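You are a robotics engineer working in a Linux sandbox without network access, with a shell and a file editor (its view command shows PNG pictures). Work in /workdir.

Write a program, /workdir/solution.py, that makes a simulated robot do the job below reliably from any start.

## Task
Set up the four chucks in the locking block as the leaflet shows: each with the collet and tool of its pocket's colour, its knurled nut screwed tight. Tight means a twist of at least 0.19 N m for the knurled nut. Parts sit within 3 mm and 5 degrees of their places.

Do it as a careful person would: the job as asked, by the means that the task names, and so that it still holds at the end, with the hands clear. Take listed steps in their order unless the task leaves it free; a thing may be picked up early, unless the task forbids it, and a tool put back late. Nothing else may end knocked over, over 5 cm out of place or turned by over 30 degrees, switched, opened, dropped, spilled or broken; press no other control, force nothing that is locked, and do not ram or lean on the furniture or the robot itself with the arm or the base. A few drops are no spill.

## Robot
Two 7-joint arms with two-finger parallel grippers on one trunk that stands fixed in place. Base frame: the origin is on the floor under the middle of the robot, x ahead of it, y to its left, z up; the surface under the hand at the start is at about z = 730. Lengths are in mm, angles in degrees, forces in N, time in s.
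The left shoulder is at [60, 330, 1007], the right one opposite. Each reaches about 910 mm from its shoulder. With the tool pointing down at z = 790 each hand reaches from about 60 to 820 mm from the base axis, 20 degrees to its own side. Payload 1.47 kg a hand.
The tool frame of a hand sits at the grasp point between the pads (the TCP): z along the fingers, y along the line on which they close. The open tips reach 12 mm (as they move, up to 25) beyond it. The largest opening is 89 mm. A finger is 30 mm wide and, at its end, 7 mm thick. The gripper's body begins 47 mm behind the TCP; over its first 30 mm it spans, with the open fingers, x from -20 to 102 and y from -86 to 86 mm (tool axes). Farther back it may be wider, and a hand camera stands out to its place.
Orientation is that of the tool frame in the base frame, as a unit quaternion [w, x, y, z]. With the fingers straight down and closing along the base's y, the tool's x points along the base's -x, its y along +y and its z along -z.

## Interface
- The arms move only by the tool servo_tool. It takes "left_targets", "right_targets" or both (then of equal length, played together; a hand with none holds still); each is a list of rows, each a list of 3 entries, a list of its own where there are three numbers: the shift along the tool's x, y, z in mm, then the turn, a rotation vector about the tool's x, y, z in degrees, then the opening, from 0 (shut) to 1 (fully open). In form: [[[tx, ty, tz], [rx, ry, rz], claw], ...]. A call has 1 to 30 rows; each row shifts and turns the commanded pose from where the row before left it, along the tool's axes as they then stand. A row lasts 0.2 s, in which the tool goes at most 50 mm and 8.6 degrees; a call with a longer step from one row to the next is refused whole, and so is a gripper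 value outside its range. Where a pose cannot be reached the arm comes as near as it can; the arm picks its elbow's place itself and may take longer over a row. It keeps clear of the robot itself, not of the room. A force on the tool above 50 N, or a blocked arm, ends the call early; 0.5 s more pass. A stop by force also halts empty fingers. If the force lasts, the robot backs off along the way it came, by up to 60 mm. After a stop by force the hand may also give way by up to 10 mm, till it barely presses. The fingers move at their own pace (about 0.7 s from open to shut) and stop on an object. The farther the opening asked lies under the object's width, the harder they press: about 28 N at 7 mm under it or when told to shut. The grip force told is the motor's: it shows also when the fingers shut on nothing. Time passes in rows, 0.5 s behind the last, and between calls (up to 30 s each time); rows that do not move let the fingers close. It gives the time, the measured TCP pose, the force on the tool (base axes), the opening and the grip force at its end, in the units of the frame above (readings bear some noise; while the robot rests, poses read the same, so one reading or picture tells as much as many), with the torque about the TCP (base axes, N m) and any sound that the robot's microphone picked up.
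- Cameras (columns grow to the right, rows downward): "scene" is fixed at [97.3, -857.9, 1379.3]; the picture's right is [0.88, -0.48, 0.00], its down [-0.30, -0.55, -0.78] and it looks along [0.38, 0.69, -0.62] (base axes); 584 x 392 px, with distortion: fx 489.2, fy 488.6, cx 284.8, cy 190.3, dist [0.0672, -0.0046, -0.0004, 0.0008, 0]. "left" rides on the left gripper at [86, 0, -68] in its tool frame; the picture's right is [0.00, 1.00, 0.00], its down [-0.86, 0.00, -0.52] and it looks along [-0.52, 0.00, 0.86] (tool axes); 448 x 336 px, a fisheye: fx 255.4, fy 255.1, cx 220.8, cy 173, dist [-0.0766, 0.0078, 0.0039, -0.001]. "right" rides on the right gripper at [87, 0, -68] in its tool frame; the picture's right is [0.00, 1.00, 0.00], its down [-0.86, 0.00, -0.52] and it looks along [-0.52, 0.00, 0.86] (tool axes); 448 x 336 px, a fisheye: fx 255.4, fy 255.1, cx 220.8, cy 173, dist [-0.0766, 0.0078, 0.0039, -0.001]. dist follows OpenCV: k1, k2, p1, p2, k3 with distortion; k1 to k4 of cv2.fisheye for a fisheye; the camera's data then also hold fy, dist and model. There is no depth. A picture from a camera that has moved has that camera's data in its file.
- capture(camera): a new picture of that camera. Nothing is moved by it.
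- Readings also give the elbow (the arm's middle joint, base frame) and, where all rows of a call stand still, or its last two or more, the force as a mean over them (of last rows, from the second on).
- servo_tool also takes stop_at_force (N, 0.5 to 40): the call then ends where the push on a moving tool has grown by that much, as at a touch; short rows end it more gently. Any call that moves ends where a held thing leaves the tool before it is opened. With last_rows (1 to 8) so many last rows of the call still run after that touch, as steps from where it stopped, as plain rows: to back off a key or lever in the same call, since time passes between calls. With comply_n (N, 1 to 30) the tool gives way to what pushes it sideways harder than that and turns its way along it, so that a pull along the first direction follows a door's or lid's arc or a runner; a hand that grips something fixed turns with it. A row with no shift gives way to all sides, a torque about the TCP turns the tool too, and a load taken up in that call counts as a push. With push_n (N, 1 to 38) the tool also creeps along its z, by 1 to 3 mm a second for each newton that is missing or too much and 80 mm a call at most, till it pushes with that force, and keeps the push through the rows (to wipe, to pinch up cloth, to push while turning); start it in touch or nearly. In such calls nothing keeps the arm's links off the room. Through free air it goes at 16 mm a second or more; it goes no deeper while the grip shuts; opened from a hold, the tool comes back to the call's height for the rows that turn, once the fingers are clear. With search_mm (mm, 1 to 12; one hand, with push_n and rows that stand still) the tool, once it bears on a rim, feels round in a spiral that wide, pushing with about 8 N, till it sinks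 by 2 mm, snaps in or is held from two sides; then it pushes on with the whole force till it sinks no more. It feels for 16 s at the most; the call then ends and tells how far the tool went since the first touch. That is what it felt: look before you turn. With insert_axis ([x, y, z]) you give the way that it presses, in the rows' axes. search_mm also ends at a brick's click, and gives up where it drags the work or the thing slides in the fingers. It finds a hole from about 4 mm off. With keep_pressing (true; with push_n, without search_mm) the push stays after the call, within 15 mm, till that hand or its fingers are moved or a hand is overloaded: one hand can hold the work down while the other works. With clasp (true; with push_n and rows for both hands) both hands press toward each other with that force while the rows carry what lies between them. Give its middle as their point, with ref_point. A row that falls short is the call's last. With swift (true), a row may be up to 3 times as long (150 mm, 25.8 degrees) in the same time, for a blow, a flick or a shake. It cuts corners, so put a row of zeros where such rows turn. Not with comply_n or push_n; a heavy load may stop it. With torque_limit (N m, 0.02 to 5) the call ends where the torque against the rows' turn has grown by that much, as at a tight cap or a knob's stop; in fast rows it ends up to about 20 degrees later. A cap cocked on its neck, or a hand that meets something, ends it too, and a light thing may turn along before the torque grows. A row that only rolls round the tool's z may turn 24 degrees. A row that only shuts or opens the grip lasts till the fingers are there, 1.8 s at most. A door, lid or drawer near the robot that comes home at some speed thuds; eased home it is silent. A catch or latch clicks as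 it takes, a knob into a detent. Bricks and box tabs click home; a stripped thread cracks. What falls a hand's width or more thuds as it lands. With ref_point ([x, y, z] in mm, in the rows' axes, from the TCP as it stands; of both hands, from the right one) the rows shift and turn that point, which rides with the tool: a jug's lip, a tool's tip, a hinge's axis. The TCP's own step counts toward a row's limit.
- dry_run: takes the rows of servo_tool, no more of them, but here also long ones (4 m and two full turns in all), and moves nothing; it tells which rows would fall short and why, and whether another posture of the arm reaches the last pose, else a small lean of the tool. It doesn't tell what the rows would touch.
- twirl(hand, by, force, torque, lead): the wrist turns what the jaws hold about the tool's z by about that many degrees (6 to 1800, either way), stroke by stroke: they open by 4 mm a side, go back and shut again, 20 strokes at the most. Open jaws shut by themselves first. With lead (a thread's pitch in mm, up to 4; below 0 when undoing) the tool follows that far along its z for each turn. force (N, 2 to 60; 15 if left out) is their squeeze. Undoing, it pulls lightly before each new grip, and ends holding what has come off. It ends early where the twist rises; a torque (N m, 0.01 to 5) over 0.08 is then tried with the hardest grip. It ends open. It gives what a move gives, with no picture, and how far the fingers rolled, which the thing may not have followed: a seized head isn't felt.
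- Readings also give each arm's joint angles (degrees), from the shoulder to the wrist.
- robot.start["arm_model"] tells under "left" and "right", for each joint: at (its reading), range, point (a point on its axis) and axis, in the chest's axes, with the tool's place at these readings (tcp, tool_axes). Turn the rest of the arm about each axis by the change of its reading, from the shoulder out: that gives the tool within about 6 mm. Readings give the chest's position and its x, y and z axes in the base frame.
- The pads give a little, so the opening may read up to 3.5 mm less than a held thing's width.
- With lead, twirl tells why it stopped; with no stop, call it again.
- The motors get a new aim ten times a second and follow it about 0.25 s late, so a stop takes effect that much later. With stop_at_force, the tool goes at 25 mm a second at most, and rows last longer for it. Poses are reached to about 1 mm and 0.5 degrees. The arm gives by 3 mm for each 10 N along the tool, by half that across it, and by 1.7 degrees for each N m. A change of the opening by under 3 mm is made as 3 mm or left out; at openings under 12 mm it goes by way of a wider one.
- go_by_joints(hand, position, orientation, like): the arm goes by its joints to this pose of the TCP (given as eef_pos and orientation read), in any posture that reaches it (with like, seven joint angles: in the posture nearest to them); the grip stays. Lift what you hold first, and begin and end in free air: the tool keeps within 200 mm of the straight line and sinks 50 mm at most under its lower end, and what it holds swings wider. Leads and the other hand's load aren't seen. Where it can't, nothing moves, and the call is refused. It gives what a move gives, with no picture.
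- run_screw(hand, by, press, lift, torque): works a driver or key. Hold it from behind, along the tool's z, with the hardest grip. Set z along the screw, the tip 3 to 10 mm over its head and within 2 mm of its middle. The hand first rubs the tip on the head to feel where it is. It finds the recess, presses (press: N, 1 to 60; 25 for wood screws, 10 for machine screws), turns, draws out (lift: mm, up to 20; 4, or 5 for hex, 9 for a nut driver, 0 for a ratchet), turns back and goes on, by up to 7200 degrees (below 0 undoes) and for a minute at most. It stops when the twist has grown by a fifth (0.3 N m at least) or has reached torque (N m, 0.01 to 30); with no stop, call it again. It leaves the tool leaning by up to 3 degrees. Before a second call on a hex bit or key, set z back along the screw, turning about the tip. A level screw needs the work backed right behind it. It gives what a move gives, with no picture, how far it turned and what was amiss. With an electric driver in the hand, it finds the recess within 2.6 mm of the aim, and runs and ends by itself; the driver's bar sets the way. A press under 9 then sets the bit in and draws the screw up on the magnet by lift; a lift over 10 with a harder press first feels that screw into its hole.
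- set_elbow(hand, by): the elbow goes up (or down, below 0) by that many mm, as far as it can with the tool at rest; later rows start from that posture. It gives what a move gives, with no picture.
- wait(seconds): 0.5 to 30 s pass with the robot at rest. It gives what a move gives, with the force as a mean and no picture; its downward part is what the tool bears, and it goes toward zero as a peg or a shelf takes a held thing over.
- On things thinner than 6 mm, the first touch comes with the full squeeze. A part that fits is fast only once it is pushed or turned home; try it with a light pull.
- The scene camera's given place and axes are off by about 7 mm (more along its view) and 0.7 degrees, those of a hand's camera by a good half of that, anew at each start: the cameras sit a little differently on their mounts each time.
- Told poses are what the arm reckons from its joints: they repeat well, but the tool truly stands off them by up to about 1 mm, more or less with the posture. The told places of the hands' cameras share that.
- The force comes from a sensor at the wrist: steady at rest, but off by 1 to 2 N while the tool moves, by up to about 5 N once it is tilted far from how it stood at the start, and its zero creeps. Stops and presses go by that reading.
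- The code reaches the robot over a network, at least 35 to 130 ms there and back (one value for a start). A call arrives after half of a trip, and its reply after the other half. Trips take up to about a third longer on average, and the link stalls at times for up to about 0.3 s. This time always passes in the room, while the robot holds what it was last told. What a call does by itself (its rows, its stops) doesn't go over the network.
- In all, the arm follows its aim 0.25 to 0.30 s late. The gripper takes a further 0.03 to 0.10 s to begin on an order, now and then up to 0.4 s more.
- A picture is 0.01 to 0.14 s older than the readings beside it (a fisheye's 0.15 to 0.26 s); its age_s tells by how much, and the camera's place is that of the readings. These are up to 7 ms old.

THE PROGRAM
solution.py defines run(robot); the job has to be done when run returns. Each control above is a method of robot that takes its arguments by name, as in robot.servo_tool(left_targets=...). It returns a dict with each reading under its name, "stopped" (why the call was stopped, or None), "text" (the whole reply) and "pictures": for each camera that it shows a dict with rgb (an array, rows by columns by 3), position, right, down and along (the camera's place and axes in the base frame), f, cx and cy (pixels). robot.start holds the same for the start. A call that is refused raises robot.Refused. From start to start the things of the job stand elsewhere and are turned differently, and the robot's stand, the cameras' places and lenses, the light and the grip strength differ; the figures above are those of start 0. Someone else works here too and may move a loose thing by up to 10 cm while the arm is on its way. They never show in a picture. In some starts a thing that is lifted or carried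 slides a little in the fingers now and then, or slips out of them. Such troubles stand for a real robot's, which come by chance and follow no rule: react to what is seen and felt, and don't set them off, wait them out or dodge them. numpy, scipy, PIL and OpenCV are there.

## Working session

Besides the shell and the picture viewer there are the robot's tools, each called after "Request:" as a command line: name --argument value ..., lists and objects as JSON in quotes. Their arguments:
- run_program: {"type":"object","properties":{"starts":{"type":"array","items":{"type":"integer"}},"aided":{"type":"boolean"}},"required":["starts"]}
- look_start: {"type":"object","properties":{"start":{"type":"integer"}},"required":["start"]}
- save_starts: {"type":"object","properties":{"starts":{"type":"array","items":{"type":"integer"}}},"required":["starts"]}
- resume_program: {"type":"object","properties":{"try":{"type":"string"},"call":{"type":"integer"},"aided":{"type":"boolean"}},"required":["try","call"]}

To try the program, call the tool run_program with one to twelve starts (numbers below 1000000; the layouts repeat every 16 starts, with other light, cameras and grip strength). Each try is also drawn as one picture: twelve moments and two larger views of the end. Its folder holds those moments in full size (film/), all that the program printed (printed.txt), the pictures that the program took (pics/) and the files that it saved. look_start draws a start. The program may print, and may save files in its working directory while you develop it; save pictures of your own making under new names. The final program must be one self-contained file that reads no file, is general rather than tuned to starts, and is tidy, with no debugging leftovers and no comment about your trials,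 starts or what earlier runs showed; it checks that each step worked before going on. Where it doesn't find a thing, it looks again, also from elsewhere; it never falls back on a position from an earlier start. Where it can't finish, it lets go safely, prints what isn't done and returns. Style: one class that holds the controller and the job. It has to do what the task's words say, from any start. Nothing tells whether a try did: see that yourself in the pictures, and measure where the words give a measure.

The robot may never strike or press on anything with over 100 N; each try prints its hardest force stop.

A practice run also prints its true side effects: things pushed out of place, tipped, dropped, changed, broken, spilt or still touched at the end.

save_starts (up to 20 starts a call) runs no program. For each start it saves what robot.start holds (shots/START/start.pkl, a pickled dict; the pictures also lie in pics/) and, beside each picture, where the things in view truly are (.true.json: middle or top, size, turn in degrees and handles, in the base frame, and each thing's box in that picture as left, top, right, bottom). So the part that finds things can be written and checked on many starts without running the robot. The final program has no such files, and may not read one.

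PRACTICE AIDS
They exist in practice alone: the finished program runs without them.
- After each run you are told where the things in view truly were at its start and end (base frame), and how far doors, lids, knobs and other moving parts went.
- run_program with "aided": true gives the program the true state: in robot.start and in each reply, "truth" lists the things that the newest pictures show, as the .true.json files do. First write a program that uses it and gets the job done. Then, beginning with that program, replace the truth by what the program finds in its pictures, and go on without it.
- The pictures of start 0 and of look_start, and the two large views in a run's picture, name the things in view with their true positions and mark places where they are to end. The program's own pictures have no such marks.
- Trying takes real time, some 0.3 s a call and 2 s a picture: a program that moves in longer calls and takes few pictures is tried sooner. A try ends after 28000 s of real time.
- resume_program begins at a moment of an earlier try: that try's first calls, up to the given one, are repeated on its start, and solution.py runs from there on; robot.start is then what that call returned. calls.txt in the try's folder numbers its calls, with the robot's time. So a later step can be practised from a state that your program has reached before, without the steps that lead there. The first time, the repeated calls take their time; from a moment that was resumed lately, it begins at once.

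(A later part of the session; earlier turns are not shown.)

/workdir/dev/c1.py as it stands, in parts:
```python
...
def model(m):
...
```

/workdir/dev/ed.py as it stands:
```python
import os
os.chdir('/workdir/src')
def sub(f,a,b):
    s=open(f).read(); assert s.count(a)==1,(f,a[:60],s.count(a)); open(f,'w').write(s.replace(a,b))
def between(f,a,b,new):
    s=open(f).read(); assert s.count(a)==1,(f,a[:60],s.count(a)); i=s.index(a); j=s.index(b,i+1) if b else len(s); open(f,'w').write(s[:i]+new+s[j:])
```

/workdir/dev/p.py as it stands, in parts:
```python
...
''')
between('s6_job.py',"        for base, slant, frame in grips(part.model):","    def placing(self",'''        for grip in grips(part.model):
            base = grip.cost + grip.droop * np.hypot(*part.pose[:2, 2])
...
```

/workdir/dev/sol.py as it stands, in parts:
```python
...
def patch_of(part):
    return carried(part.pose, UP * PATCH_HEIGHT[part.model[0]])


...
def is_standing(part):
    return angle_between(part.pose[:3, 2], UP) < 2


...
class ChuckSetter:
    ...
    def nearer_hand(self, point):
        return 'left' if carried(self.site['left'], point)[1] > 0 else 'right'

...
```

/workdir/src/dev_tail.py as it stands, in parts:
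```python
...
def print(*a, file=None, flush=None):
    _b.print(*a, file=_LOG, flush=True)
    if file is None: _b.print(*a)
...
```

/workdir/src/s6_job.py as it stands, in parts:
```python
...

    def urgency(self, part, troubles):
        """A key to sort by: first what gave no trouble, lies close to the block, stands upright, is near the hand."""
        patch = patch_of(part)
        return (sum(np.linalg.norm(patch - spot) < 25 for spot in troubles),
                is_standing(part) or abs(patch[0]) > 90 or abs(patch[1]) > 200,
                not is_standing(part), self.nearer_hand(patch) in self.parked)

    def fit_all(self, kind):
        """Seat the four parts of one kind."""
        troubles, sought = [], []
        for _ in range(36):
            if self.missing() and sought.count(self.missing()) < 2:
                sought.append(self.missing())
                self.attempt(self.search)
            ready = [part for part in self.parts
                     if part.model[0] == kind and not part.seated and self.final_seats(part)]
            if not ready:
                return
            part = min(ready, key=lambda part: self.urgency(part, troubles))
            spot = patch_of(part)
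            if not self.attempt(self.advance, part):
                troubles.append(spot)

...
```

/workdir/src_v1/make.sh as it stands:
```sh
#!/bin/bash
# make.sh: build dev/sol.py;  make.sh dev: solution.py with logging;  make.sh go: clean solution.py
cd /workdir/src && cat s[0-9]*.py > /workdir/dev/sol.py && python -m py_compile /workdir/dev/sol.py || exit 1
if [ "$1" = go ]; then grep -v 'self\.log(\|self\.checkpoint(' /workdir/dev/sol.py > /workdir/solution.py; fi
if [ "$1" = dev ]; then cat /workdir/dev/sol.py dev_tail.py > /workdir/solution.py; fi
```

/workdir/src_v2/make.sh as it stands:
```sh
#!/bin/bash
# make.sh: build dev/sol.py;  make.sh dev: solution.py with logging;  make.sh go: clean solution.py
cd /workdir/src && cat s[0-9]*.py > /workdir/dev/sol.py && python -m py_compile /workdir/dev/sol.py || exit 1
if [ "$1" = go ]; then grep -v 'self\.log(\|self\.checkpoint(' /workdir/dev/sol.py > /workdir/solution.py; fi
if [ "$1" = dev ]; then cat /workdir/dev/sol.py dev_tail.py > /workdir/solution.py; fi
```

View /workdir/dev/t.png

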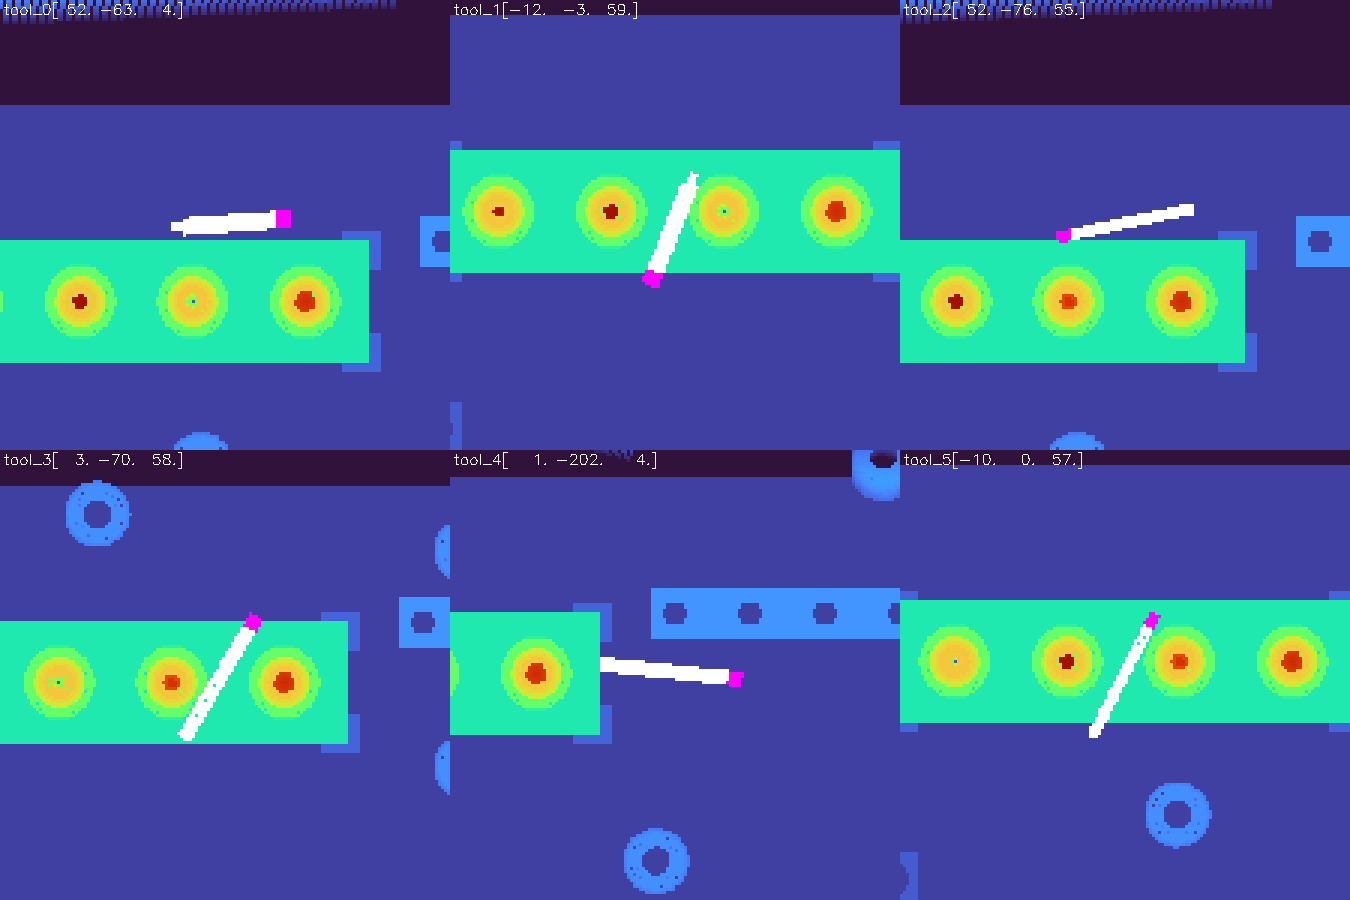

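```bash
cd /workdir/runs; for d in 018* 019* 02[0-4]*; do [ -f $d/log.txt ] || continue; grep -n -B40 -A14 'left the tool;' $d/log.txt | python3 -c "
import sys,re
L=[l.rstrip() for l in sys.stdin]
for i,l in enumerate(L):
    if 'STOP' in l and 'left the tool' in l and not any('SLIP' in x for x in L[max(i-2,0):i]):
        pl=[x for x in L[:i] if ' plan ' in x]; sh=[x for x in L[:i] if ' shut ' in x]; fo=[x for x in L[i:] if ' found ' in x]
        print('$d', re.sub(r'^\d+[-:]','',l)[:60], '|', re.sub(r'^\d+-','',pl[-1])[:120] if pl else '', '|', re.sub(r'^\d+-','',sh[-1])[:12] if sh else '', '|', re.sub(r'^\d+-','',fo[0])[:90] if fo else '')
"; done
```

```text
020_start11    #281 STOP servo_tool: stopped in row 4 (left hand): the h | #269 t435 plan green collet: at [-108.3  109.5   17.1] tilt 0 left cost 3 slant 0 open 45 -> [  0.  -37.5  76. ] True | #277 t446 sh | #294 t470 found green collet: [-108.  109.   17.] err [ 0.2 -1.1 -0.1] tilt 0.0/0 0.80 439
020_start12    #130 STOP go_by_joints: stopped (left hand): the held thi | #117 t218 plan chuck: at [ 95.  160.   46.4] tilt 0 left cost 3 slant 0 open 52 -> [ 0.  37.5  6. ] True | #125 t230 sh | #143 t254 found chuck: [66. 96. 21.] err [1.3 0.1 1.1] tilt 73.6/74 spin -79.1 0.62 2118 2
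020_start12    #162 STOP go_by_joints: stopped (left hand): the held thi | #149 t264 plan chuck: at [-80.3 145.3  46.3] tilt 0 left cost 4 slant 0 open 52 -> [ 0.  37.5  6. ] True | #157 t276 sh | #177 t305 found chuck: [-8. 46. 72.] err [0.3 0.5 0.3] tilt 86.4/86 spin -83.2 0.66 1308 2
022_start4    #538 STOP servo_tool: stopped in row 2 (left hand): the h | #525 t806 plan green collet: at [-121.3    3.4   11. ] tilt 83 left cost 33 slant 60 open 45 -> [-135. -240.    0.] Fals | #534 t828 sh | #551 t852 found green collet: [-125.  -16.   11.] err [ 0.  -0.6  0. ] tilt 82.7/82 0.67 6
022_start9    #135 STOP servo_tool: stopped in row 3 (left hand): the h | #121 t227 plan chuck: at [ 79.9 116.7  46.6] tilt 0 left cost 9 slant 15 open 52 -> [ 0.  37.5  6. ] True | #131 t242 sh | #148 t264 found chuck: [ 82. 118.  47.] err [ 0.5 -0.5  1.3] tilt 0.0/0 spin 5.2 0.73 970 
022_start9    #734 STOP servo_tool: stopped in row 3 (left hand): the h | #722 t1150 plan red collet: at [-180.8   24.8   17.3] tilt 0 left cost 5 slant 0 open 45 -> [  0.  112.5  76. ] True | #733 t1168 s | #751 t1193 found red collet: [-180.   25.   17.] err [1.1 0.4 0.4] tilt 0.0/0 0.72 521 612
023_start13    #452 STOP servo_tool: stopped in row 4 (right hand): the  | #442 t654 plan blue tool: at [  39.9 -205.5   40.9] tilt 0 right cost 4 slant 0 open 32 -> [   0.  -112.5   76. ] True | #451 t666 sh | #467 t685 found blue tool: [  40. -206.   41.] err [ 0.2 -0.4 -0.5] tilt 0.0/0 0.76 213 33
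023_start13    #594 STOP servo_tool: stopped in row 4 (right hand): the  | #581 t836 plan nut: at [  87.8 -234.7   11.3] tilt 0 right cost 3 slant 0 open 62 -> [   0.  -112.5   93. ] True | #590 t848 sh | #607 t870 found nut: [  88. -235.   11.] err [-0.4  0.1 -0.2] tilt 0.0/0 0.76 856 1278
023_start13    #656 STOP servo_tool: stopped in row 5 (right hand): the  | #644 t923 plan nut: at [111.9  11.6  11.1] tilt 0 right cost 3 slant 0 open 62 -> [  0.  -37.5  93. ] True | #652 t933 sh | #669 t958 found nut: [105.  10.  11.] err [-0.4  0.1 -0.2] tilt 0.0/0 0.85 870 1283
023_start14    #381 STOP servo_tool: stopped in row 3 (left hand): the h | #369 t522 plan green collet: at [-189.1  385.4   17.4] tilt 0 left cost 8 slant 0 open 45 -> [  0.  -37.5  76. ] True | #377 t534 sh | #394 t554 found green collet: [-208.  370.   -1.] err [ 0.4 -0.3  0.1] tilt 83.1/82 0.57 6
023_start22    #210 STOP servo_tool: stopped in row 3 (left hand): the h | #198 t305 plan chuck: at [106.7 388.3  46.4] tilt 0 left cost 3 slant 0 open 52 -> [  0.  -37.5   6. ] True | #206 t315 sh | #228 t342 found chuck: [108. 388.  46.] err [ 1.3 -0.3  0.6] tilt 0.0/0 spin -67.9 0.72 11
024_start16    #346 STOP go_by_joints: stopped (left hand): the held thi | #333 t468 plan blue collet: at [112.1 210.   17.2] tilt 0 left cost 2 slant 0 open 45 -> [   0.  -112.5   76. ] True | #341 t480 sh | #362 t511 found blue collet: [95. 40. 11.] err [-0.2  0.7 -0.2] tilt 83.9/82 0.64 678 767
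024_start19    #231 STOP go_by_joints: stopped (right hand): the held th | #218 t341 plan chuck: at [86.1 77.  46.6] tilt 0 right cost 4 slant 0 open 52 -> [   0.  -112.5    6. ] True | #226 t354 sh | #244 t381 found chuck: [91. 39. 20.] err [-0.9  0.3 -0.3] tilt 74.9/75 spin -66.8 0.58 233
024_start19    #266 STOP servo_tool: stopped in row 6 (right hand): the  | #256 t398 plan chuck: at [91.  39.  20.6] tilt 75 right cost 49 slant 90 open 52 -> [   0.  -112.5   11. ] False | #265 t412 sh | #281 t434 found chuck: [108.  42.  21.] err [-0.9  0.3  0.2] tilt 75.2/75 spin -65.0 0.60 
024_start19    #910 STOP servo_tool: stopped in row 3 (right hand): the  | #901 t1261 plan nut: at [-149.1   84.9   21.6] tilt 90 right cost 36 slant -60 open 62 -> [-88.8  80.   21. ] False | #909 t1293 s | #927 t1316 found nut: [-146.   53.   21.] err [-5.3 -2.4  1. ] tilt 89.3/90 0.49 850 1211
024_start19    #911 STOP servo_tool: stopped in row 3 (right hand): the  | #901 t1261 plan nut: at [-149.1   84.9   21.6] tilt 90 right cost 36 slant -60 open 62 -> [-88.8  80.   21. ] False | #909 t1293 s | #927 t1316 found nut: [-146.   53.   21.] err [-5.3 -2.4  1. ] tilt 89.3/90 0.49 850 1211
024_start24    #475 STOP go_by_joints: stopped (left hand): the held thi | #462 t672 plan blue collet: at [-102.   275.2   17.3] tilt 0 left cost 7 slant 0 open 45 -> [   0.  -112.5   76. ] True | #470 t683 sh | #488 t706 found blue collet: [-92. 137.  11.] err [ 0.5 -0.1  0. ] tilt 82.8/82 0.72 644 7
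024_start24    #517 STOP servo_tool: stopped in row 4 (right hand): the  | #504 t728 plan yellow collet: at [ 73.  -12.3  17.2] tilt 0 right cost 2 slant 0 open 45 -> [ 0.  37.5 76. ] True | #513 t740 sh | #530 t761 found yellow collet: [ 75. -11.  17.] err [-1.4  0.7 -0.4] tilt 0.0/0 0.76 436 5
```

```bash
cd /workdir/dev; cat > q2.py <<'E'
from ed import *
between('s6_job.py','''    def urgency(self''','''    def fit_all(''','''    def urgency(self, part, troubles):
        """A key to sort by: first what gave no trouble, lies close to the block, stands upright, is near the hand.

        Tools go in from the far end of the block, so that none is carried over another.
        """
        patch = patch_of(part)
        return (sum(np.linalg.norm(patch - spot) < 25 for spot in troubles),
                is_standing(part) or abs(patch[0]) > 90 or abs(patch[1]) > 200, not is_standing(part),
                part.model[0] == 'tool' and part.model[1], self.nearer_hand(patch) in self.parked)

''')
E
python q2.py; cd ..; src/make.sh dev; rm -f dev/resume.txt; cat dev/slip.off; echo "{'chuck':0.35,'collet':0.25,'tool':0.45,'nut':0.2,'most':2,'seed':7}" > dev/slip.txt
```

```text
dict(chuck=.3,collet=.3,tool=.4,nut=.3,most=1,seed=1)
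```

Request:
run_program --starts '[100,101,103,104,107,102]' --aided true

```text
start 100: the program ran to its end; ended at 2381 s after 1345 calls; force stops 0; side effects: none; picture: runs/028_start100/film.png
truly, at the start (base frame, mm): collet chuck middle [591.0, 85.0, 788.0], turned 148.0 degrees; red collet middle [377.0, 228.0, 759.0], turned 158.0 degrees; twist drill middle [529.0, -275.0, 788.0], turned -90.0 degrees; collet chuck middle [518.0, 429.0, 788.0], turned 146.0 degrees; yellow collet middle [404.0, 418.0, 759.0], turned -153.0 degrees; reamer middle [529.0, -325.0, 789.0], turned -90.0 degrees; collet chuck middle [587.0, 186.0, 788.0], turned 154.0 degrees; green collet middle [350.0, 73.0, 759.0], turned -87.0 degrees; edge finder middle [529.0, -225.0, 781.0], turned -90.0 degrees; collet chuck middle [664.0, 417.0, 752.0], turned 92.0 degrees; blue collet middle [302.0, 324.0, 759.0], turned -13.0 degrees; spot drill middle [529.0, -175.0, 783.0], turned -90.0 degrees; knurled nut middle [368.0, -100.0, 753.0], turned -112.0 degrees; knurled nut middle [439.0, -173.0, 753.0], turned -105.0 degrees; knurled nut middle [340.0, -11.0, 753.0], turned -29.0 degrees; knurled nut middle [595.0, -345.0, 753.0], turned 150.0 degrees
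truly, at the end (base frame, mm): collet chuck middle [489.0, -7.0, 794.0], turned 91.0 degrees; red collet middle [489.0, 142.0, 835.0], turned 16.0 degrees; twist drill middle [490.0, 142.0, 864.0], turned 5.0 degrees; collet chuck middle [489.0, 68.0, 794.0], turned 92.0 degrees; yellow collet middle [489.0, 68.0, 835.0], turned -105.0 degrees; reamer middle [489.0, 68.0, 865.0], turned -11.0 degrees; collet chuck middle [489.0, -82.0, 794.0], turned 90.0 degrees; green collet middle [489.0, -7.0, 835.0], turned -88.0 degrees; edge finder middle [489.0, -7.0, 857.0], turned -76.0 degrees; collet chuck middle [489.0, 143.0, 794.0], turned 92.0 degrees; blue collet middle [488.0, -82.0, 835.0], turned -66.0 degrees; spot drill middle [488.0, -82.0, 859.0], turned -77.0 degrees; knurled nut middle [489.0, -7.0, 841.0], turned -114.0 degrees; knurled nut middle [489.0, 143.0, 841.0], turned -148.0 degrees; knurled nut middle [489.0, -82.0, 841.0], turned -45.0 degrees; knurled nut middle [489.0, 68.0, 841.0], turned 180.0 degrees
Trouble: simulated slip
Trouble: simulated slip
Trouble: simulated slip
Trouble: simulated slip
   #566 STOP go_by_joints: stopped (left hand): the held thing left the tool; the commanded pose is now the measured one
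   #566 heard thud
Trouble: a move ended early: stopped (left hand): the held thing left the tool; the commanded pose is now the measured one
Trouble: simulated slip
Trouble: the red tool is no longer where it was
Trouble: simulated slip
   #1299 STOP twirl: the twist at the wrist rose to the torque asked for
   #1315 STOP twirl: the twist at the wrist rose to the torque asked for
   #1327 STOP twirl: the twist at the wrist rose to the torque asked for
   #1340 STOP twirl: the twist at the wrist rose to the torque asked for
All four chucks are set up and their nuts are tight.
real 1699 s

start 101: the program ran to its end; ended at 2300 s after 1436 calls; force stops 0; side effects: chuck nut was dropped, not set down; collet yellow was dropped, not set down; collet red was dropped, not set down; chuck nut was dropped, not set down; picture: runs/028_start101/film.png
truly, at the start (base frame, mm): collet chuck middle [456.0, 295.0, 788.0], turned 177.0 degrees; red collet middle [641.0, 273.0, 759.0], turned 119.0 degrees; twist drill middle [679.0, -225.0, 788.0], turned -90.0 degrees; collet chuck middle [753.0, 436.0, 788.0], turned -159.0 degrees; yellow collet middle [450.0, 26.0, 759.0], turned 39.0 degrees; reamer middle [679.0, -275.0, 789.0], turned -90.0 degrees; collet chuck middle [497.0, 103.0, 788.0], turned 74.0 degrees; green collet middle [551.0, 99.0, 759.0], turned 90.0 degrees; edge finder middle [679.0, -175.0, 781.0], turned -90.0 degrees; collet chuck middle [433.0, 475.0, 776.0], turned 143.0 degrees; blue collet middle [751.0, 351.0, 759.0], turned -142.0 degrees; spot drill middle [679.0, -125.0, 783.0], turned -90.0 degrees; knurled nut middle [530.0, 37.0, 753.0], turned -105.0 degrees; knurled nut middle [746.0, 41.0, 753.0], turned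 -165.0 degrees; knurled nut middle [751.0, -183.0, 753.0], turned -159.0 degrees; knurled nut middle [595.0, -271.0, 753.0], turned -112.0 degrees
truly, at the end (base frame, mm): collet chuck middle [639.0, 192.0, 794.0], turned -88.0 degrees; red collet middle [639.0, 192.0, 835.0], turned 152.0 degrees; twist drill middle [639.0, 193.0, 864.0], turned -159.0 degrees; collet chuck middle [639.0, 117.0, 794.0], turned -88.0 degrees; yellow collet middle [639.0, 118.0, 835.0], turned -121.0 degrees; reamer middle [639.0, 118.0, 865.0], turned -162.0 degrees; collet chuck middle [639.0, 42.0, 794.0], turned -91.0 degrees; green collet middle [640.0, 43.0, 835.0], turned 126.0 degrees; edge finder middle [640.0, 43.0, 857.0], turned -78.0 degrees; collet chuck middle [639.0, -33.0, 794.0], turned 90.0 degrees; blue collet middle [639.0, -32.0, 835.0], turned -174.0 degrees; spot drill middle [639.0, -32.0, 859.0], turned -76.0 degrees; knurled nut middle [639.0, 192.0, 841.0], turned -2.0 degrees; knurled nut middle [639.0, -33.0, 841.0], turned -166.0 degrees; knurled nut middle [639.0, 117.0, 841.0], turned -121.0 degrees; knurled nut middle [639.0, 42.0, 841.0], turned -91.0 degrees
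   #115 STOP go_by_joints: stopped (left hand): the held thing left the tool; the commanded pose is now the measured one
Trouble: a move ended early: stopped (left hand): the held thing left the tool; the commanded pose is now the measured one
Trouble: simulated slip
Trouble: simulated slip
   #520 heard thud
Trouble: simulated slip
   #631 heard thud
Trouble: simulated slip
Trouble: simulated slip
Trouble: simulated slip
   #1209 heard thud
Trouble: simulated slip
   #1249 heard thud
Trouble: simulated slip
   #1389 STOP twirl: the twist at the wrist rose to the torque asked for
   #1403 STOP twirl: the twist at the wrist rose to the torque asked for
   #1416 STOP twirl: the twist at the wrist rose to the torque asked for
   #1430 STOP twirl: the twist at the wrist rose to the torque asked for
All four chucks are set up and their nuts are tight.
real 1684 s

start 103: the program ran to its end; ended at 2517 s after 1676 calls; force stops 0; side effects: chuck nut was dropped, not set down; chuck was dropped, not set down; collet red was dropped, not set down; picture: runs/028_start103/film.png
truly, at the start (base frame, mm): collet chuck middle [742.0, 327.0, 788.0], turned 10.0 degrees; red collet middle [428.0, 370.0, 741.0], turned 144.0 degrees; twist drill middle [679.0, -275.0, 788.0], turned -90.0 degrees; collet chuck middle [706.0, 426.0, 788.0], turned -142.0 degrees; yellow collet middle [531.0, 254.0, 759.0], turned 28.0 degrees; reamer middle [679.0, -325.0, 789.0], turned -90.0 degrees; collet chuck middle [589.0, 275.0, 791.0], turned -90.0 degrees; green collet middle [544.0, 440.0, 747.0], turned 115.0 degrees; edge finder middle [679.0, -225.0, 781.0], turned -90.0 degrees; collet chuck middle [747.0, 35.0, 788.0], turned -118.0 degrees; blue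 collet middle [556.0, -20.0, 759.0], turned 145.0 degrees; spot drill middle [679.0, -175.0, 783.0], turned -90.0 degrees; knurled nut middle [451.0, 32.0, 753.0], turned 55.0 degrees; knurled nut middle [492.0, -94.0, 753.0], turned 45.0 degrees; knurled nut middle [759.0, -310.0, 753.0], turned 161.0 degrees; knurled nut middle [579.0, -256.0, 753.0], turned -26.0 degrees
truly, at the end (base frame, mm): collet chuck middle [639.0, 142.0, 794.0], turned 91.0 degrees; twist drill middle [679.0, -275.0, 788.0], turned -90.0 degrees; collet chuck middle [639.0, -83.0, 794.0], turned -91.0 degrees; yellow collet middle [639.0, 67.0, 835.0], turned 10.0 degrees; reamer middle [639.0, 67.0, 865.0], turned -117.0 degrees; collet chuck middle [639.0, -8.0, 794.0], turned -89.0 degrees; green collet middle [640.0, -8.0, 835.0], turned 84.0 degrees; edge finder middle [640.0, -8.0, 857.0], turned -76.0 degrees; collet chuck middle [639.0, 67.0, 794.0], turned -89.0 degrees; blue collet middle [640.0, -83.0, 835.0], turned 39.0 degrees; spot drill middle [640.0, -83.0, 859.0], turned -92.0 degrees; knurled nut middle [601.0, -47.0, 807.0], turned 48.0 degrees; knurled nut middle [639.0, -8.0, 841.0], turned 44.0 degrees; knurled nut middle [639.0, 67.0, 841.0], turned -160.0 degrees; knurled nut middle [639.0, -83.0, 841.0], turned -21.0 degrees
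Trouble: simulated slip
   #266 heard thud
Trouble: simulated slip
   #455 heard thud
Trouble: simulated slip
Trouble: simulated slip
Trouble: simulated slip
Trouble: simulated slip
   #1469 heard thud
Trouble: simulated slip
   #1642 STOP twirl: the twist at the wrist rose to the torque asked for
   #1654 STOP twirl: the twist at the wrist rose to the torque asked for
   #1670 STOP twirl: the twist at the wrist rose to the torque asked for
Not done: the red pocket lacks its collet, tool, nut.
real 1760 s

start 104: the program ran to its end; ended at 2184 s after 1225 calls; force stops 0; side effects: collet red was dropped, not set down; chuck nut was dropped, not set down; chuck nut was dropped, not set down; collet blue was dropped, not set down; picture: runs/028_start104/film.png
truly, at the start (base frame, mm): collet chuck middle [469.0, 376.0, 788.0], turned 78.0 degrees; red collet middle [602.0, 90.0, 759.0], turned 72.0 degrees; twist drill middle [529.0, -325.0, 788.0], turned -90.0 degrees; collet chuck middle [414.0, 144.0, 763.0], turned 150.0 degrees; yellow collet middle [562.0, -32.0, 759.0], turned 25.0 degrees; reamer middle [529.0, -375.0, 789.0], turned -90.0 degrees; collet chuck middle [404.0, 28.0, 788.0], turned -107.0 degrees; green collet middle [371.0, 348.0, 759.0], turned -169.0 degrees; edge finder middle [529.0, -275.0, 781.0], turned -90.0 degrees; collet chuck middle [667.0, 467.0, 751.0], turned 120.0 degrees; blue collet middle [387.0, 255.0, 759.0], turned 153.0 degrees; spot drill middle [529.0, -225.0, 783.0], turned -90.0 degrees; knurled nut middle [337.0, -127.0, 753.0], turned 11.0 degrees; knurled nut middle [345.0, -238.0, 753.0], turned 63.0 degrees; knurled nut middle [467.0, -259.0, 753.0], turned 115.0 degrees;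 knurled nut middle [338.0, -407.0, 753.0], turned -162.0 degrees
truly, at the end (base frame, mm): collet chuck middle [489.0, 92.0, 794.0], turned 92.0 degrees; red collet middle [488.0, 93.0, 835.0], turned 24.0 degrees; twist drill middle [488.0, 93.0, 864.0], turned -45.0 degrees; collet chuck middle [489.0, -58.0, 794.0], turned -90.0 degrees; yellow collet middle [489.0, 18.0, 835.0], turned 52.0 degrees; reamer middle [489.0, 18.0, 865.0], turned -63.0 degrees; collet chuck middle [489.0, 17.0, 794.0], turned -90.0 degrees; green collet middle [489.0, -57.0, 835.0], turned 162.0 degrees; edge finder middle [489.0, -57.0, 857.0], turned -101.0 degrees; collet chuck middle [489.0, -133.0, 794.0], turned 91.0 degrees; blue collet middle [489.0, -133.0, 835.0], turned -171.0 degrees; spot drill middle [489.0, -133.0, 859.0], turned -90.0 degrees; knurled nut middle [489.0, -58.0, 841.0], turned 36.0 degrees; knurled nut middle [489.0, -133.0, 841.0], turned 83.0 degrees; knurled nut middle [489.0, 92.0, 841.0], turned -156.0 degrees; knurled nut middle [489.0, 17.0, 841.0], turned -107.0 degrees
   #117 heard thud
Trouble: simulated slip
Trouble: simulated slip
   #468 heard thud
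Trouble: simulated slip
   #505 heard thud
Trouble: simulated slip
Trouble: the blue collet is no longer where it was
   #837 heard thud
Trouble: simulated slip
   #946 heard thud
Trouble: simulated slip
Trouble: the nut is no longer where it was
   #990 STOP servo_tool: stopped in row 6 (right hand): the held thing left the tool; the commanded pose is now the measured one
   #990 heard thud
Trouble: a move ended early: stopped in row 6 (right hand): the held thing left the tool; the commanded pose is now the measured one
   #1024 heard thud
Trouble: simulated slip
   #1183 STOP twirl: the twist at the wrist rose to the torque asked for
   #1194 STOP twirl: the twist at the wrist rose to the torque asked for
   #1207 STOP twirl: the twist at the wrist rose to the torque asked for
   #1221 STOP twirl: the twist at the wrist rose to the torque asked for
All four chucks are set up and their nuts are tight.
real 1580 s

start 107: the program ran to its end; ended at 1998 s after 1303 calls; force stops 0; side effects: chuck nut on the floor; chuck was dropped, not set down; chuck nut was dropped, not set down; chuck nut was dropped, not set down; chuck was dropped, not set down; collet blue was dropped, not set down; picture: runs/028_start107/film.png
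truly, at the start (base frame, mm): collet chuck middle [439.0, 410.0, 791.0], turned -90.0 degrees; red collet middle [306.0, 93.0, 759.0], turned -174.0 degrees; twist drill middle [529.0, -225.0, 788.0], turned -90.0 degrees; collet chuck middle [479.0, 500.0, 754.0], turned -169.0 degrees; yellow collet middle [279.0, 210.0, 741.0], turned 73.0 degrees; reamer middle [529.0, -275.0, 789.0], turned -90.0 degrees; collet chuck middle [450.0, 490.0, 776.0], turned -76.0 degrees; green collet middle [381.0, 189.0, 759.0], turned 55.0 degrees; edge finder middle [529.0, -175.0, 781.0], turned -90.0 degrees; collet chuck middle [608.0, 361.0, 788.0], turned 67.0 degrees; blue collet middle [379.0, 72.0, 759.0], turned -109.0 degrees; spot drill middle [529.0, -125.0, 783.0], turned -90.0 degrees; knurled nut middle [602.0, -116.0, 753.0], turned 173.0 degrees; knurled nut middle [459.0, -182.0, 753.0], turned -49.0 degrees; knurled nut middle [352.0, -138.0, 753.0], turned -21.0 degrees; knurled nut middle [287.0, -287.0, 748.0], turned -167.0 degrees
truly, at the end (base frame, mm): collet chuck middle [489.0, -33.0, 794.0], turned 92.0 degrees; red collet middle [490.0, 193.0, 835.0], turned -141.0 degrees; twist drill middle [490.0, 193.0, 864.0], turned -53.0 degrees; collet chuck middle [489.0, 42.0, 794.0], turned 90.0 degrees; yellow collet middle [489.0, 118.0, 835.0], turned -40.0 degrees; reamer middle [489.0, 118.0, 865.0], turned -62.0 degrees; collet chuck middle [489.0, 118.0, 794.0], turned -90.0 degrees; edge finder middle [489.0, 43.0, 857.0], turned -77.0 degrees; collet chuck middle [489.0, 192.0, 794.0], turned 91.0 degrees; spot drill middle [488.0, -33.0, 859.0], turned -93.0 degrees; knurled nut middle [489.0, 42.0, 841.0], turned 157.0 degrees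; knurled nut middle [489.0, -33.0, 841.0], turned -46.0 degrees; knurled nut middle [489.0, 192.0, 841.0], turned 57.0 degrees
   #148 heard thud
Trouble: simulated slip
   #227 heard thud
Trouble: simulated slip
Trouble: simulated slip
Trouble: the blue collet is no longer where it was
Trouble: simulated slip
   #763 heard thud
Trouble: simulated slip
   #984 heard thud
Trouble: simulated slip
   #1101 STOP servo_tool: stopped in row 7 (left hand): the held thing left the tool; the commanded pose is now the measured one
   #1101 heard thud, thud
Trouble: a move ended early: stopped in row 7 (left hand): the held thing left the tool; the commanded pose is now the measured one
   #1102 heard thud, thud
   #1273 STOP twirl: the twist at the wrist rose to the torque asked for
   #1286 STOP twirl: the twist at the wrist rose to the torque asked for
   #1297 STOP twirl: the twist at the wrist rose to the torque asked for
Not done: the yellow pocket lacks its nut.
real 1538 s

start 102: the program ran to its end; ended at 2096 s after 1284 calls; force stops 0; side effects: chuck was dropped, not set down; collet red was dropped, not set down; tool blue was dropped, not set down; collet blue was dropped, not set down; picture: runs/028_start102/film.png
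truly, at the start (base frame, mm): collet chuck middle [646.0, 268.0, 788.0], turned 161.0 degrees; red collet middle [358.0, 173.0, 759.0], turned -151.0 degrees; twist drill middle [579.0, -425.0, 788.0], turned -90.0 degrees; collet chuck middle [659.0, 175.0, 788.0], turned -117.0 degrees; yellow collet middle [464.0, -9.0, 759.0], turned 57.0 degrees; reamer middle [579.0, -475.0, 789.0], turned -90.0 degrees; collet chuck middle [643.0, -78.0, 788.0], turned -28.0 degrees; green collet middle [417.0, 265.0, 759.0], turned -12.0 degrees; edge finder middle [579.0, -375.0, 781.0], turned -90.0 degrees; collet chuck middle [621.0, 68.0, 788.0], turned -177.0 degrees; blue collet middle [360.0, -118.0, 759.0], turned -179.0 degrees; spot drill middle [579.0, -325.0, 783.0], turned -90.0 degrees; knurled nut middle [414.0, -312.0, 753.0], turned 131.0 degrees; knurled nut middle [677.0, -464.0, 750.0], turned -130.0 degrees; knurled nut middle [342.0, -515.0, 748.0], turned -151.0 degrees; knurled nut middle [522.0, -496.0, 753.0], turned -158.0 degrees
truly, at the end (base frame, mm): collet chuck middle [539.0, -158.0, 794.0], turned 91.0 degrees; red collet middle [337.0, 48.0, 747.0], turned -91.0 degrees; twist drill middle [579.0, -425.0, 788.0], turned -90.0 degrees; collet chuck middle [539.0, -8.0, 794.0], turned -90.0 degrees; yellow collet middle [539.0, -84.0, 835.0], turned 41.0 degrees; reamer middle [539.0, -84.0, 865.0], turned -61.0 degrees; collet chuck middle [539.0, -233.0, 794.0], turned -89.0 degrees; green collet middle [539.0, -158.0, 835.0], turned -42.0 degrees; edge finder middle [539.0, -158.0, 857.0], turned -76.0 degrees; collet chuck middle [539.0, -83.0, 794.0], turned -89.0 degrees; blue collet middle [539.0, -233.0, 835.0], turned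 -143.0 degrees; spot drill middle [539.0, -233.0, 859.0], turned 97.0 degrees; knurled nut middle [539.0, -233.0, 841.0], turned 133.0 degrees; knurled nut middle [539.0, -83.0, 841.0], turned -106.0 degrees; knurled nut middle [342.0, -515.0, 748.0], turned -151.0 degrees; knurled nut middle [539.0, -158.0, 841.0], turned -137.0 degrees
Trouble: simulated slip
   #225 heard thud
Trouble: simulated slip
   #428 heard thud
Trouble: simulated slip
   #463 heard thud
Trouble: simulated slip
Trouble: no hand can get at the red collet
Trouble: no hand can get at the red collet
Trouble: no hand can get at the red collet
Trouble: no hand can get at the red collet
Trouble: no hand can get at the red collet
Trouble: no hand can get at the red collet
Trouble: no hand can get at the red collet
Trouble: no hand can get at the red collet
   #1017 heard thud
Trouble: simulated slip
   #1054 heard thud
Trouble: simulated slip
   #1251 STOP twirl: the twist at the wrist rose to the torque asked for
   #1266 STOP twirl: the twist at the wrist rose to the torque asked for
   #1280 STOP twirl: the twist at the wrist rose to the torque asked for
Not done: the red pocket lacks its collet, tool, nut.
real 1496 s
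```

```bash
cd /workdir; cat dev/odd.py; grep -v 'swept\|checkpoint' runs/028_start102/log.txt | cut -c1-220 | grep -A22 'SLIP collet' | head -120
```

```text
# odd.py run... : the unusual lines of the logs
import sys,re,numpy as np
def vec(s,k):
    m=re.search(k+r' \[([^\]]*)\]',s); return np.array(m.group(1).split(),float) if m else np.zeros(3)
for d in sys.argv[1:]:
    print('=====',d); last=None; plan=None
    for l in open(f'/workdir/runs/{d}/log.txt'):
        l=re.sub(r'\[ +','[',re.sub(' +',' ',l.rstrip())); w=l.split()
        if not w or l.startswith('==') or l.startswith('site') or 'STOP twirl' in l: continue
        tag=w[2] if l.startswith('#') else ''
        odd=True
        def tl():
            m=re.search(r'tilt ([\d.]+)/(\d+)',l); return abs(float(m.group(1))-float(m.group(2))) if m else 0
        if tag=='plan': plan=l; odd=float(re.search(r'cost (\d+)',l).group(1))>22 or 'False' in l
        elif tag in('shut',): odd=False
        elif tag=='cross': odd='True' in l
        elif tag=='swept': V=[np.array(x.split(','),float) for x in re.findall(r'\[([^\]]*)\]',l)]; odd=np.abs(V[0]).max()>2.5 or np.abs(V[1][[1,3,4,5,6]]).max()>30
        elif tag=='shift': odd=np.abs(vec(l,':')).max()>1
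        elif tag=='down': odd='(0, 0, 0)' not in l or float(w[-1])>2 or float(w[-1])<-2
        elif tag=='twirl': odd='rose' in l and float(w[-2])>200 or 'None' in l and float(w[-2])<900
        elif tag in('found','seen','track'): odd=np.abs(vec(l,'err')).max()>(2.5 if tag=='found' else 2.3) or tl()>4 or float(w[-3])<0.36 or np.abs(vec(l,'mv')).max()>1.5
        elif tag=='check': odd=np.abs(vec(l,'mv')).max()>1.5 or float(w[-3])<0.36
        elif tag=='hold': odd=np.abs(vec(l,'err')).max()>2.3 or tl()>2.5 or float(w[-1])<0.35
        if odd and l!=last: print(l[:175]); last=l
SLIP collet [-157.7   -5.9  145.1]
   #428 heard thud
Trouble: simulated slip
#442 t629 found blue collet: [-156.   -6.   17.] err [ 0.1 -0.1  0.2] tilt 0.0/0 0.76 373 552
#449 t641 seen red collet: [-181.  293.   17.] err [-0.2 -0.4 -0.4] tilt 0.0/0 0.80 556 648
#449 t641 plan red collet: at [-181.   293.    17.4] tilt 0 left cost 3 slant 0 open 44 -> [  0.  112.5  76. ] True
#453 t648 track red collet: mv [-0.1 -0.2  0. ] rot [-0. -0. -0.] err [-0.2 -0.2 -0.4] tilt 0.0/0 0.69 608 698
#456 t652 track red collet: mv [-0.1  0.2 -0. ] rot [ 0.  0. -0.] err [-0.4 -0.4 -0.4] tilt 0.0/0 0.67 631 713
#457 t653 shut red collet: w 24.5 g 28
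#460 t656 hold red collet: mv [ 0.1 -0.3  0.1] rot [0. 0. 0.] err [-0.6 -0.7 -0.8] tilt 0.2/0 0.66
SLIP collet [-169.2  285.   126.7]
   #463 heard thud
Trouble: simulated slip
#503 t712 found red collet: [-222.  285.    6.] err [0.  0.3 0.5] tilt 179.1/180 0.66 356 501
#510 t724 seen green collet: [-122.  385.   17.] err [-0.3 -0.3 -0.5] tilt 0.0/0 0.87 467 591
#510 t724 plan green collet: at [-122.   385.    17.3] tilt 0 left cost 2 slant 0 open 44 -> [  0.  -37.5  76. ] True
#514 t730 track green collet: mv [-0.2  0.1 -0. ] rot [ 0. -0. -0.] err [-0.5 -0.3 -0.5] tilt 0.0/0 0.74 379 639
#517 t733 track green collet: mv [0.1 0.1 0. ] rot [-0. -0. -0.] err [-0.3 -0.5 -0.5] tilt 0.0/0 0.69 432 699
#518 t735 shut green collet: w 24.7 g 28
#521 t737 hold green collet: mv [ 0.1 -0.4  0.1] rot [0. 0. 0.] err [ 0.1 -0.  -0.3] tilt 0.4/0 0.64
#526 t744 hold green collet: mv [ 0.1 -0.1  0.1] rot [0. 0. 0.] err [ 0.  -0.4 -0.4] tilt 0.4/0 0.70
#526 t744 shift green collet: [ 0.4 -0.2  0. ]
#531 t752 down green collet: (0, 0, 0) 2.1
#535 t756 check green collet: mv [ 0. -0.  0.] rot [ 0.   0.3 -0. ] err [ 0.6  0.1 -0.6] tilt 0.3/0 0.69 96 144
#548 t774 found red collet: [-222.  285.    5.] err [ 0.  -0.2 -0.3] tilt 179.9/180 0.67 406 548
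#554 t795 nudge red collet: left -56.7 False False [-223.2  316.    16.7] [ 1.   0.1 -0. ] [ 0.1 -1.   0. ] [  2.4 -41.9   0. ] [  1.6 -38.6  -0.3]
#568 t819 found red collet: [-221.  249.    5.] err [-0.1  0.3 -0.3] tilt 179.7/180 0.71 471 596
#574 t828 found red collet: [-221.  249.    6.] err [-0.1  0.3 -0.3] tilt 179.6/180 0.70 424 555
#586 t847 found red collet: [-221.  249.    5.] err [-0.   0.4 -0.3] tilt 179.7/180 0.70 454 586
#593 t865 nudge red collet: left -51.3 False False [-242.6  270.6   16.9] [ 0.7  0.7 -0. ] [ 0.7 -0.7  0. ] [ 29.3 -30.1   0. ] [ 23.  -23.2  -0. ]
#607 t886 found red collet: [-201.  225.    5.] err [-0.5 -0.2 -0.3] tilt 179.3/180 0.69 474 649
#613 t896 found red collet: [-201.  225.    5.] err [-0.5 -0.2 -0.3] tilt 179.5/180 0.71 470 640
#625 t914 found red collet: [-201.  225.    5.] err [-0.6 -0.2 -0.4] tilt 179.9/180 0.70 417 624
```

```bash
cd /workdir; grep -v 'swept\|checkpoint' runs/028_start103/log.txt | cut -c1-220 | grep -B8 -A12 'SLIP collet' | head -70; echo; grep -v 'swept\|checkpoint' runs/028_start107/log.txt | cut -c1-220 | grep -B28 -A12 '#1101 STOP'
```

```text
#423 t630 down green collet: (0, 0, 0) 1.7
#427 t634 check green collet: mv [0.  0.4 0.7] rot [0.2 0.2 0. ] err [ 0.2 -0.5 -0.8] tilt 0.3/0 0.64 105 135
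#441 t654 found red collet: [-212.  340.   -1.] err [ 0.7 -0.9  0.2] tilt 82.9/82 0.70 686 778
#441 t654 plan red collet: at [-211.6  340.3   -0.6] tilt 83 left cost 37 slant -75 open 44 -> [  0.  112.5  76. ] True
#445 t667 track red collet: mv [0.1 0.1 0.2] rot [ 0.   0.1 -0.1] err [ 1.  -0.9 -0. ] tilt 83.1/82 0.54 661 769
#448 t670 track red collet: mv [-0.2  0.  -0. ] rot [ 0.1  0.3 -0.3] err [ 0.8 -0.9  0. ] tilt 83.3/82 0.62 527 713
#449 t672 shut red collet: w 23.2 g 28
#452 t674 hold red collet: mv [-0.2 -0.2 -0.1] rot [ 0.   0.  -0.8] err [ 1.5 -0.5 -0.2] tilt 83.4/82 0.58
SLIP collet [-148.5  308.4  132.2]
   #455 heard thud
Trouble: simulated slip
#469 t698 found red collet: [-145.  331.   18.] err [ 0.8 -0.9  0.7] tilt 92.4/92 0.74 474 773
#481 t714 found red collet: [-145.  331.   18.] err [ 0.7 -0.8  0.7] tilt 93.1/92 0.66 476 794
#481 t714 plan red collet: at [-144.6  331.4   18. ] tilt 93 left cost 36 slant 75 open 44 -> [  0.  112.5  76. ] True
#485 t726 track red collet: mv [-0.4  0.1 -0. ] rot [ 0.  -0.1  0.2] err [ 0.7 -1.2  0.9] tilt 93.2/92 0.73 407 698
#488 t730 track red collet: mv [-0.1  0.  -0. ] rot [-0.  -0.1 -0.1] err [ 0.7 -1.3  0.9] tilt 93.3/92 0.69 408 611
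#490 t732 shut red collet: w 24.0 g 28
#493 t734 hold red collet: mv [ 0.  -0.2  0. ] rot [ 0.  -0.   0.5] err [ 1.2 -1.   1.1] tilt 93.0/92 0.61
SLIP collet [-52.6 318.8 113.7]
Trouble: simulated slip
#754 t1075 seen yellow tool: [  40. -355.   47.] err [0.2 0.5 0.8] tilt 0.0/0 0.85 215 259
#754 t1075 plan yellow tool: at [  39.6 -355.2   47. ] tilt 0 right cost 13 slant 15 open 28 -> [ 0.  37.5 76. ] True
#760 t1082 track yellow tool: mv [ 0.5 -0.1  0.1] rot [-0. -0.  0.] err [0.7 0.7 0.8] tilt 0.0/0 0.72 116 157
#764 t1087 track yellow tool: mv [-0.1 -0.2 -0. ] rot [ 0.  0. -0.] err [0.5 0.9 0.8] tilt 0.0/0 0.70 187 230
#766 t1089 shut yellow tool: w 8.0 g 28
#769 t1092 hold yellow tool: mv [-0.  0. -0.] rot [-0. -0. -0.] err [2.  1.5 0.4] tilt 0.2/0 0.53
SLIP tool [ 36.8 -65.  169.5]
Trouble: simulated slip
#791 t1120 found yellow tool: [ 28. -64. 101.] err [-0.2  1.2  0.9] tilt 0.0/0 0.80 254 338
#955 t1330 seen yellow tool: [ 28. -63. 101.] err [-0.3  1.5  0.9] tilt 0.0/0 0.86 325 400
#955 t1330 plan yellow tool: at [ 27.7 -63.3 101.1] tilt 0 right cost 14 slant 15 open 28 -> [ 0.  37.5 76. ] True

Trouble: simulated slip
#998 t1356 found nut: [ -90. -165.   11.] err [-0.7  0.   0.1] tilt 0.0/0 0.83 887 1273
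#1006 t1368 seen nut: [ 113. -196.   11.] err [-0.5 -0.2  0.1] tilt 0.0/0 0.78 808 1253
#1006 t1368 plan nut: at [ 113.  -195.8   11.4] tilt 0 right cost 3 slant 0 open 61 -> [  0.  -37.5  93. ] True
#1010 t1373 track nut: mv [-0.2  0.1 -0. ] rot [ 0. -0.  0.] err [-0.4 -0.4  0.1] tilt 0.0/0 0.67 1057 1394
#1013 t1376 track nut: mv [ 0.2 -0.  -0. ] rot [-0.  0.  0.] err [-0.4 -0.3  0.2] tilt 0.0/0 0.59 1256 1446
#1014 t1378 shut nut: w 41.6 g 28
#1017 t1380 hold nut: mv [0. 0. 0.] rot [-0. -0.  0.] err [-0.1 -0.5 -0.4] tilt 0.3/0 0.56
#1022 t1386 hold nut: mv [0. 0. 0.] rot [ 0.  0. -0.] err [-0.8  0.2  0.3] tilt 0.1/0 0.52
#1022 t1386 shift nut: [0.8 0.5 0. ]
#1027 t1395 down nut: (0, 0, 0) 0.1
#1031 t1400 check nut: mv [-0.  -0.1 -0.9] rot [-0.2  0.1  0. ] err [ 0.4 -0.1  0.8] tilt 0.2/0 0.51 674 1109
#1039 t1409 seen nut: [ -90. -165.   11.] err [-0.7  0.2  0.1] tilt 0.0/0 0.71 971 1270
#1039 t1409 plan nut: at [ -90.3 -164.7   11.4] tilt 0 right cost 6 slant 0 open 61 -> [  0.  112.5  93. ] True
#1045 t1417 track nut: mv [0.3 0.1 0. ] rot [-0. -0.  0.] err [-0.5  0.1  0.1] tilt 0.0/0 0.53 1168 1394
#1048 t1421 track nut: mv [-0.2 -0.1 -0. ] rot [-0.  0.  0.] err [-0.6  0.2  0.2] tilt 0.0/0 0.52 1386 1446
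#1049 t1422 shut nut: w 41.6 g 28
#1052 t1424 hold nut: mv [0.1 0.  0.1] rot [-0. -0.  0.] err [-0.7 -0.1  0.1] tilt 0.1/0 0.35
#1057 t1432 hold nut: mv [ 0.1 -0.   0.1] rot [-0. -0. -0.] err [-0.8 -0.1 -0.1] tilt 0.3/0 0.51
#1057 t1432 shift nut: [0.6 0.5 0. ]
#1067 t1444 down nut: (0, 0, 0) -0.0
#1071 t1449 check nut: mv [-0.1 -0.2 -0.9] rot [-0.1  0.1 -0. ] err [ 0.3 -0.1  0.8] tilt 0.1/0 0.61 710 1157
#1085 t1467 found nut: [-202. -367.    7.] err [-0.7 -0.1  0.4] tilt 23.9/24 0.67 796 1343
#1085 t1467 plan nut: at [-202.  -367.2    6.6] tilt 24 left cost 42 slant -15 open 61 -> [ 0.  37.5 93. ] True
#1092 t1482 track nut: mv [-0.5 -0.2 -0.1] rot [ 0.1  0.8 -0. ] err [-0.1 -0.4  0.1] tilt 24.7/24 0.62 1099 1362
#1096 t1486 track nut: mv [ 0.   0.  -0.1] rot [-0.2  0.4  0.1] err [-0.1 -0.4  0.2] tilt 25.1/24 0.62 979 1176
#1097 t1488 shut nut: w 40.8 g 28
#1100 t1490 hold nut: mv [-0.5  0.5 -0.4] rot [ 0.   0.3 -0.1] err [ 0.9 -0.7 -0.4] tilt 25.4/24 0.54
   #1101 STOP servo_tool: stopped in row 7 (left hand): the held thing left the tool; the commanded pose is now the measured one
   #1101 heard thud, thud
Trouble: a move ended early: stopped in row 7 (left hand): the held thing left the tool; the commanded pose is now the measured one
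   #1102 heard thud, thud
   #1273 STOP twirl: the twist at the wrist rose to the torque asked for
#1273 t1789 twirl nut: the twist at the wrist rose to the torque asked for 1090.0 127.9
#1276 t1792 check nut: mv [ 0.   0.8 -0.7] rot [ 0.1  0.2 -0. ] err [0.2 0.2 0.6] tilt 0.3/0 0.57 631 1163
#1283 t1867 twirl nut: None 990.0 128.2
   #1286 STOP twirl: the twist at the wrist rose to the torque asked for
#1286 t1892 twirl nut: the twist at the wrist rose to the torque asked for 85.0 127.0
#1289 t1895 check nut: mv [ 0.   1.1 -0.2] rot [ 0.5  0.1 -0. ] err [-0.3  0.2  0.1] tilt 0.5/0 0.52 749 1118
#1296 t1966 twirl nut: None 980.0 127.4
   #1297 STOP twirl: the twist at the wrist rose to the torque asked for
```

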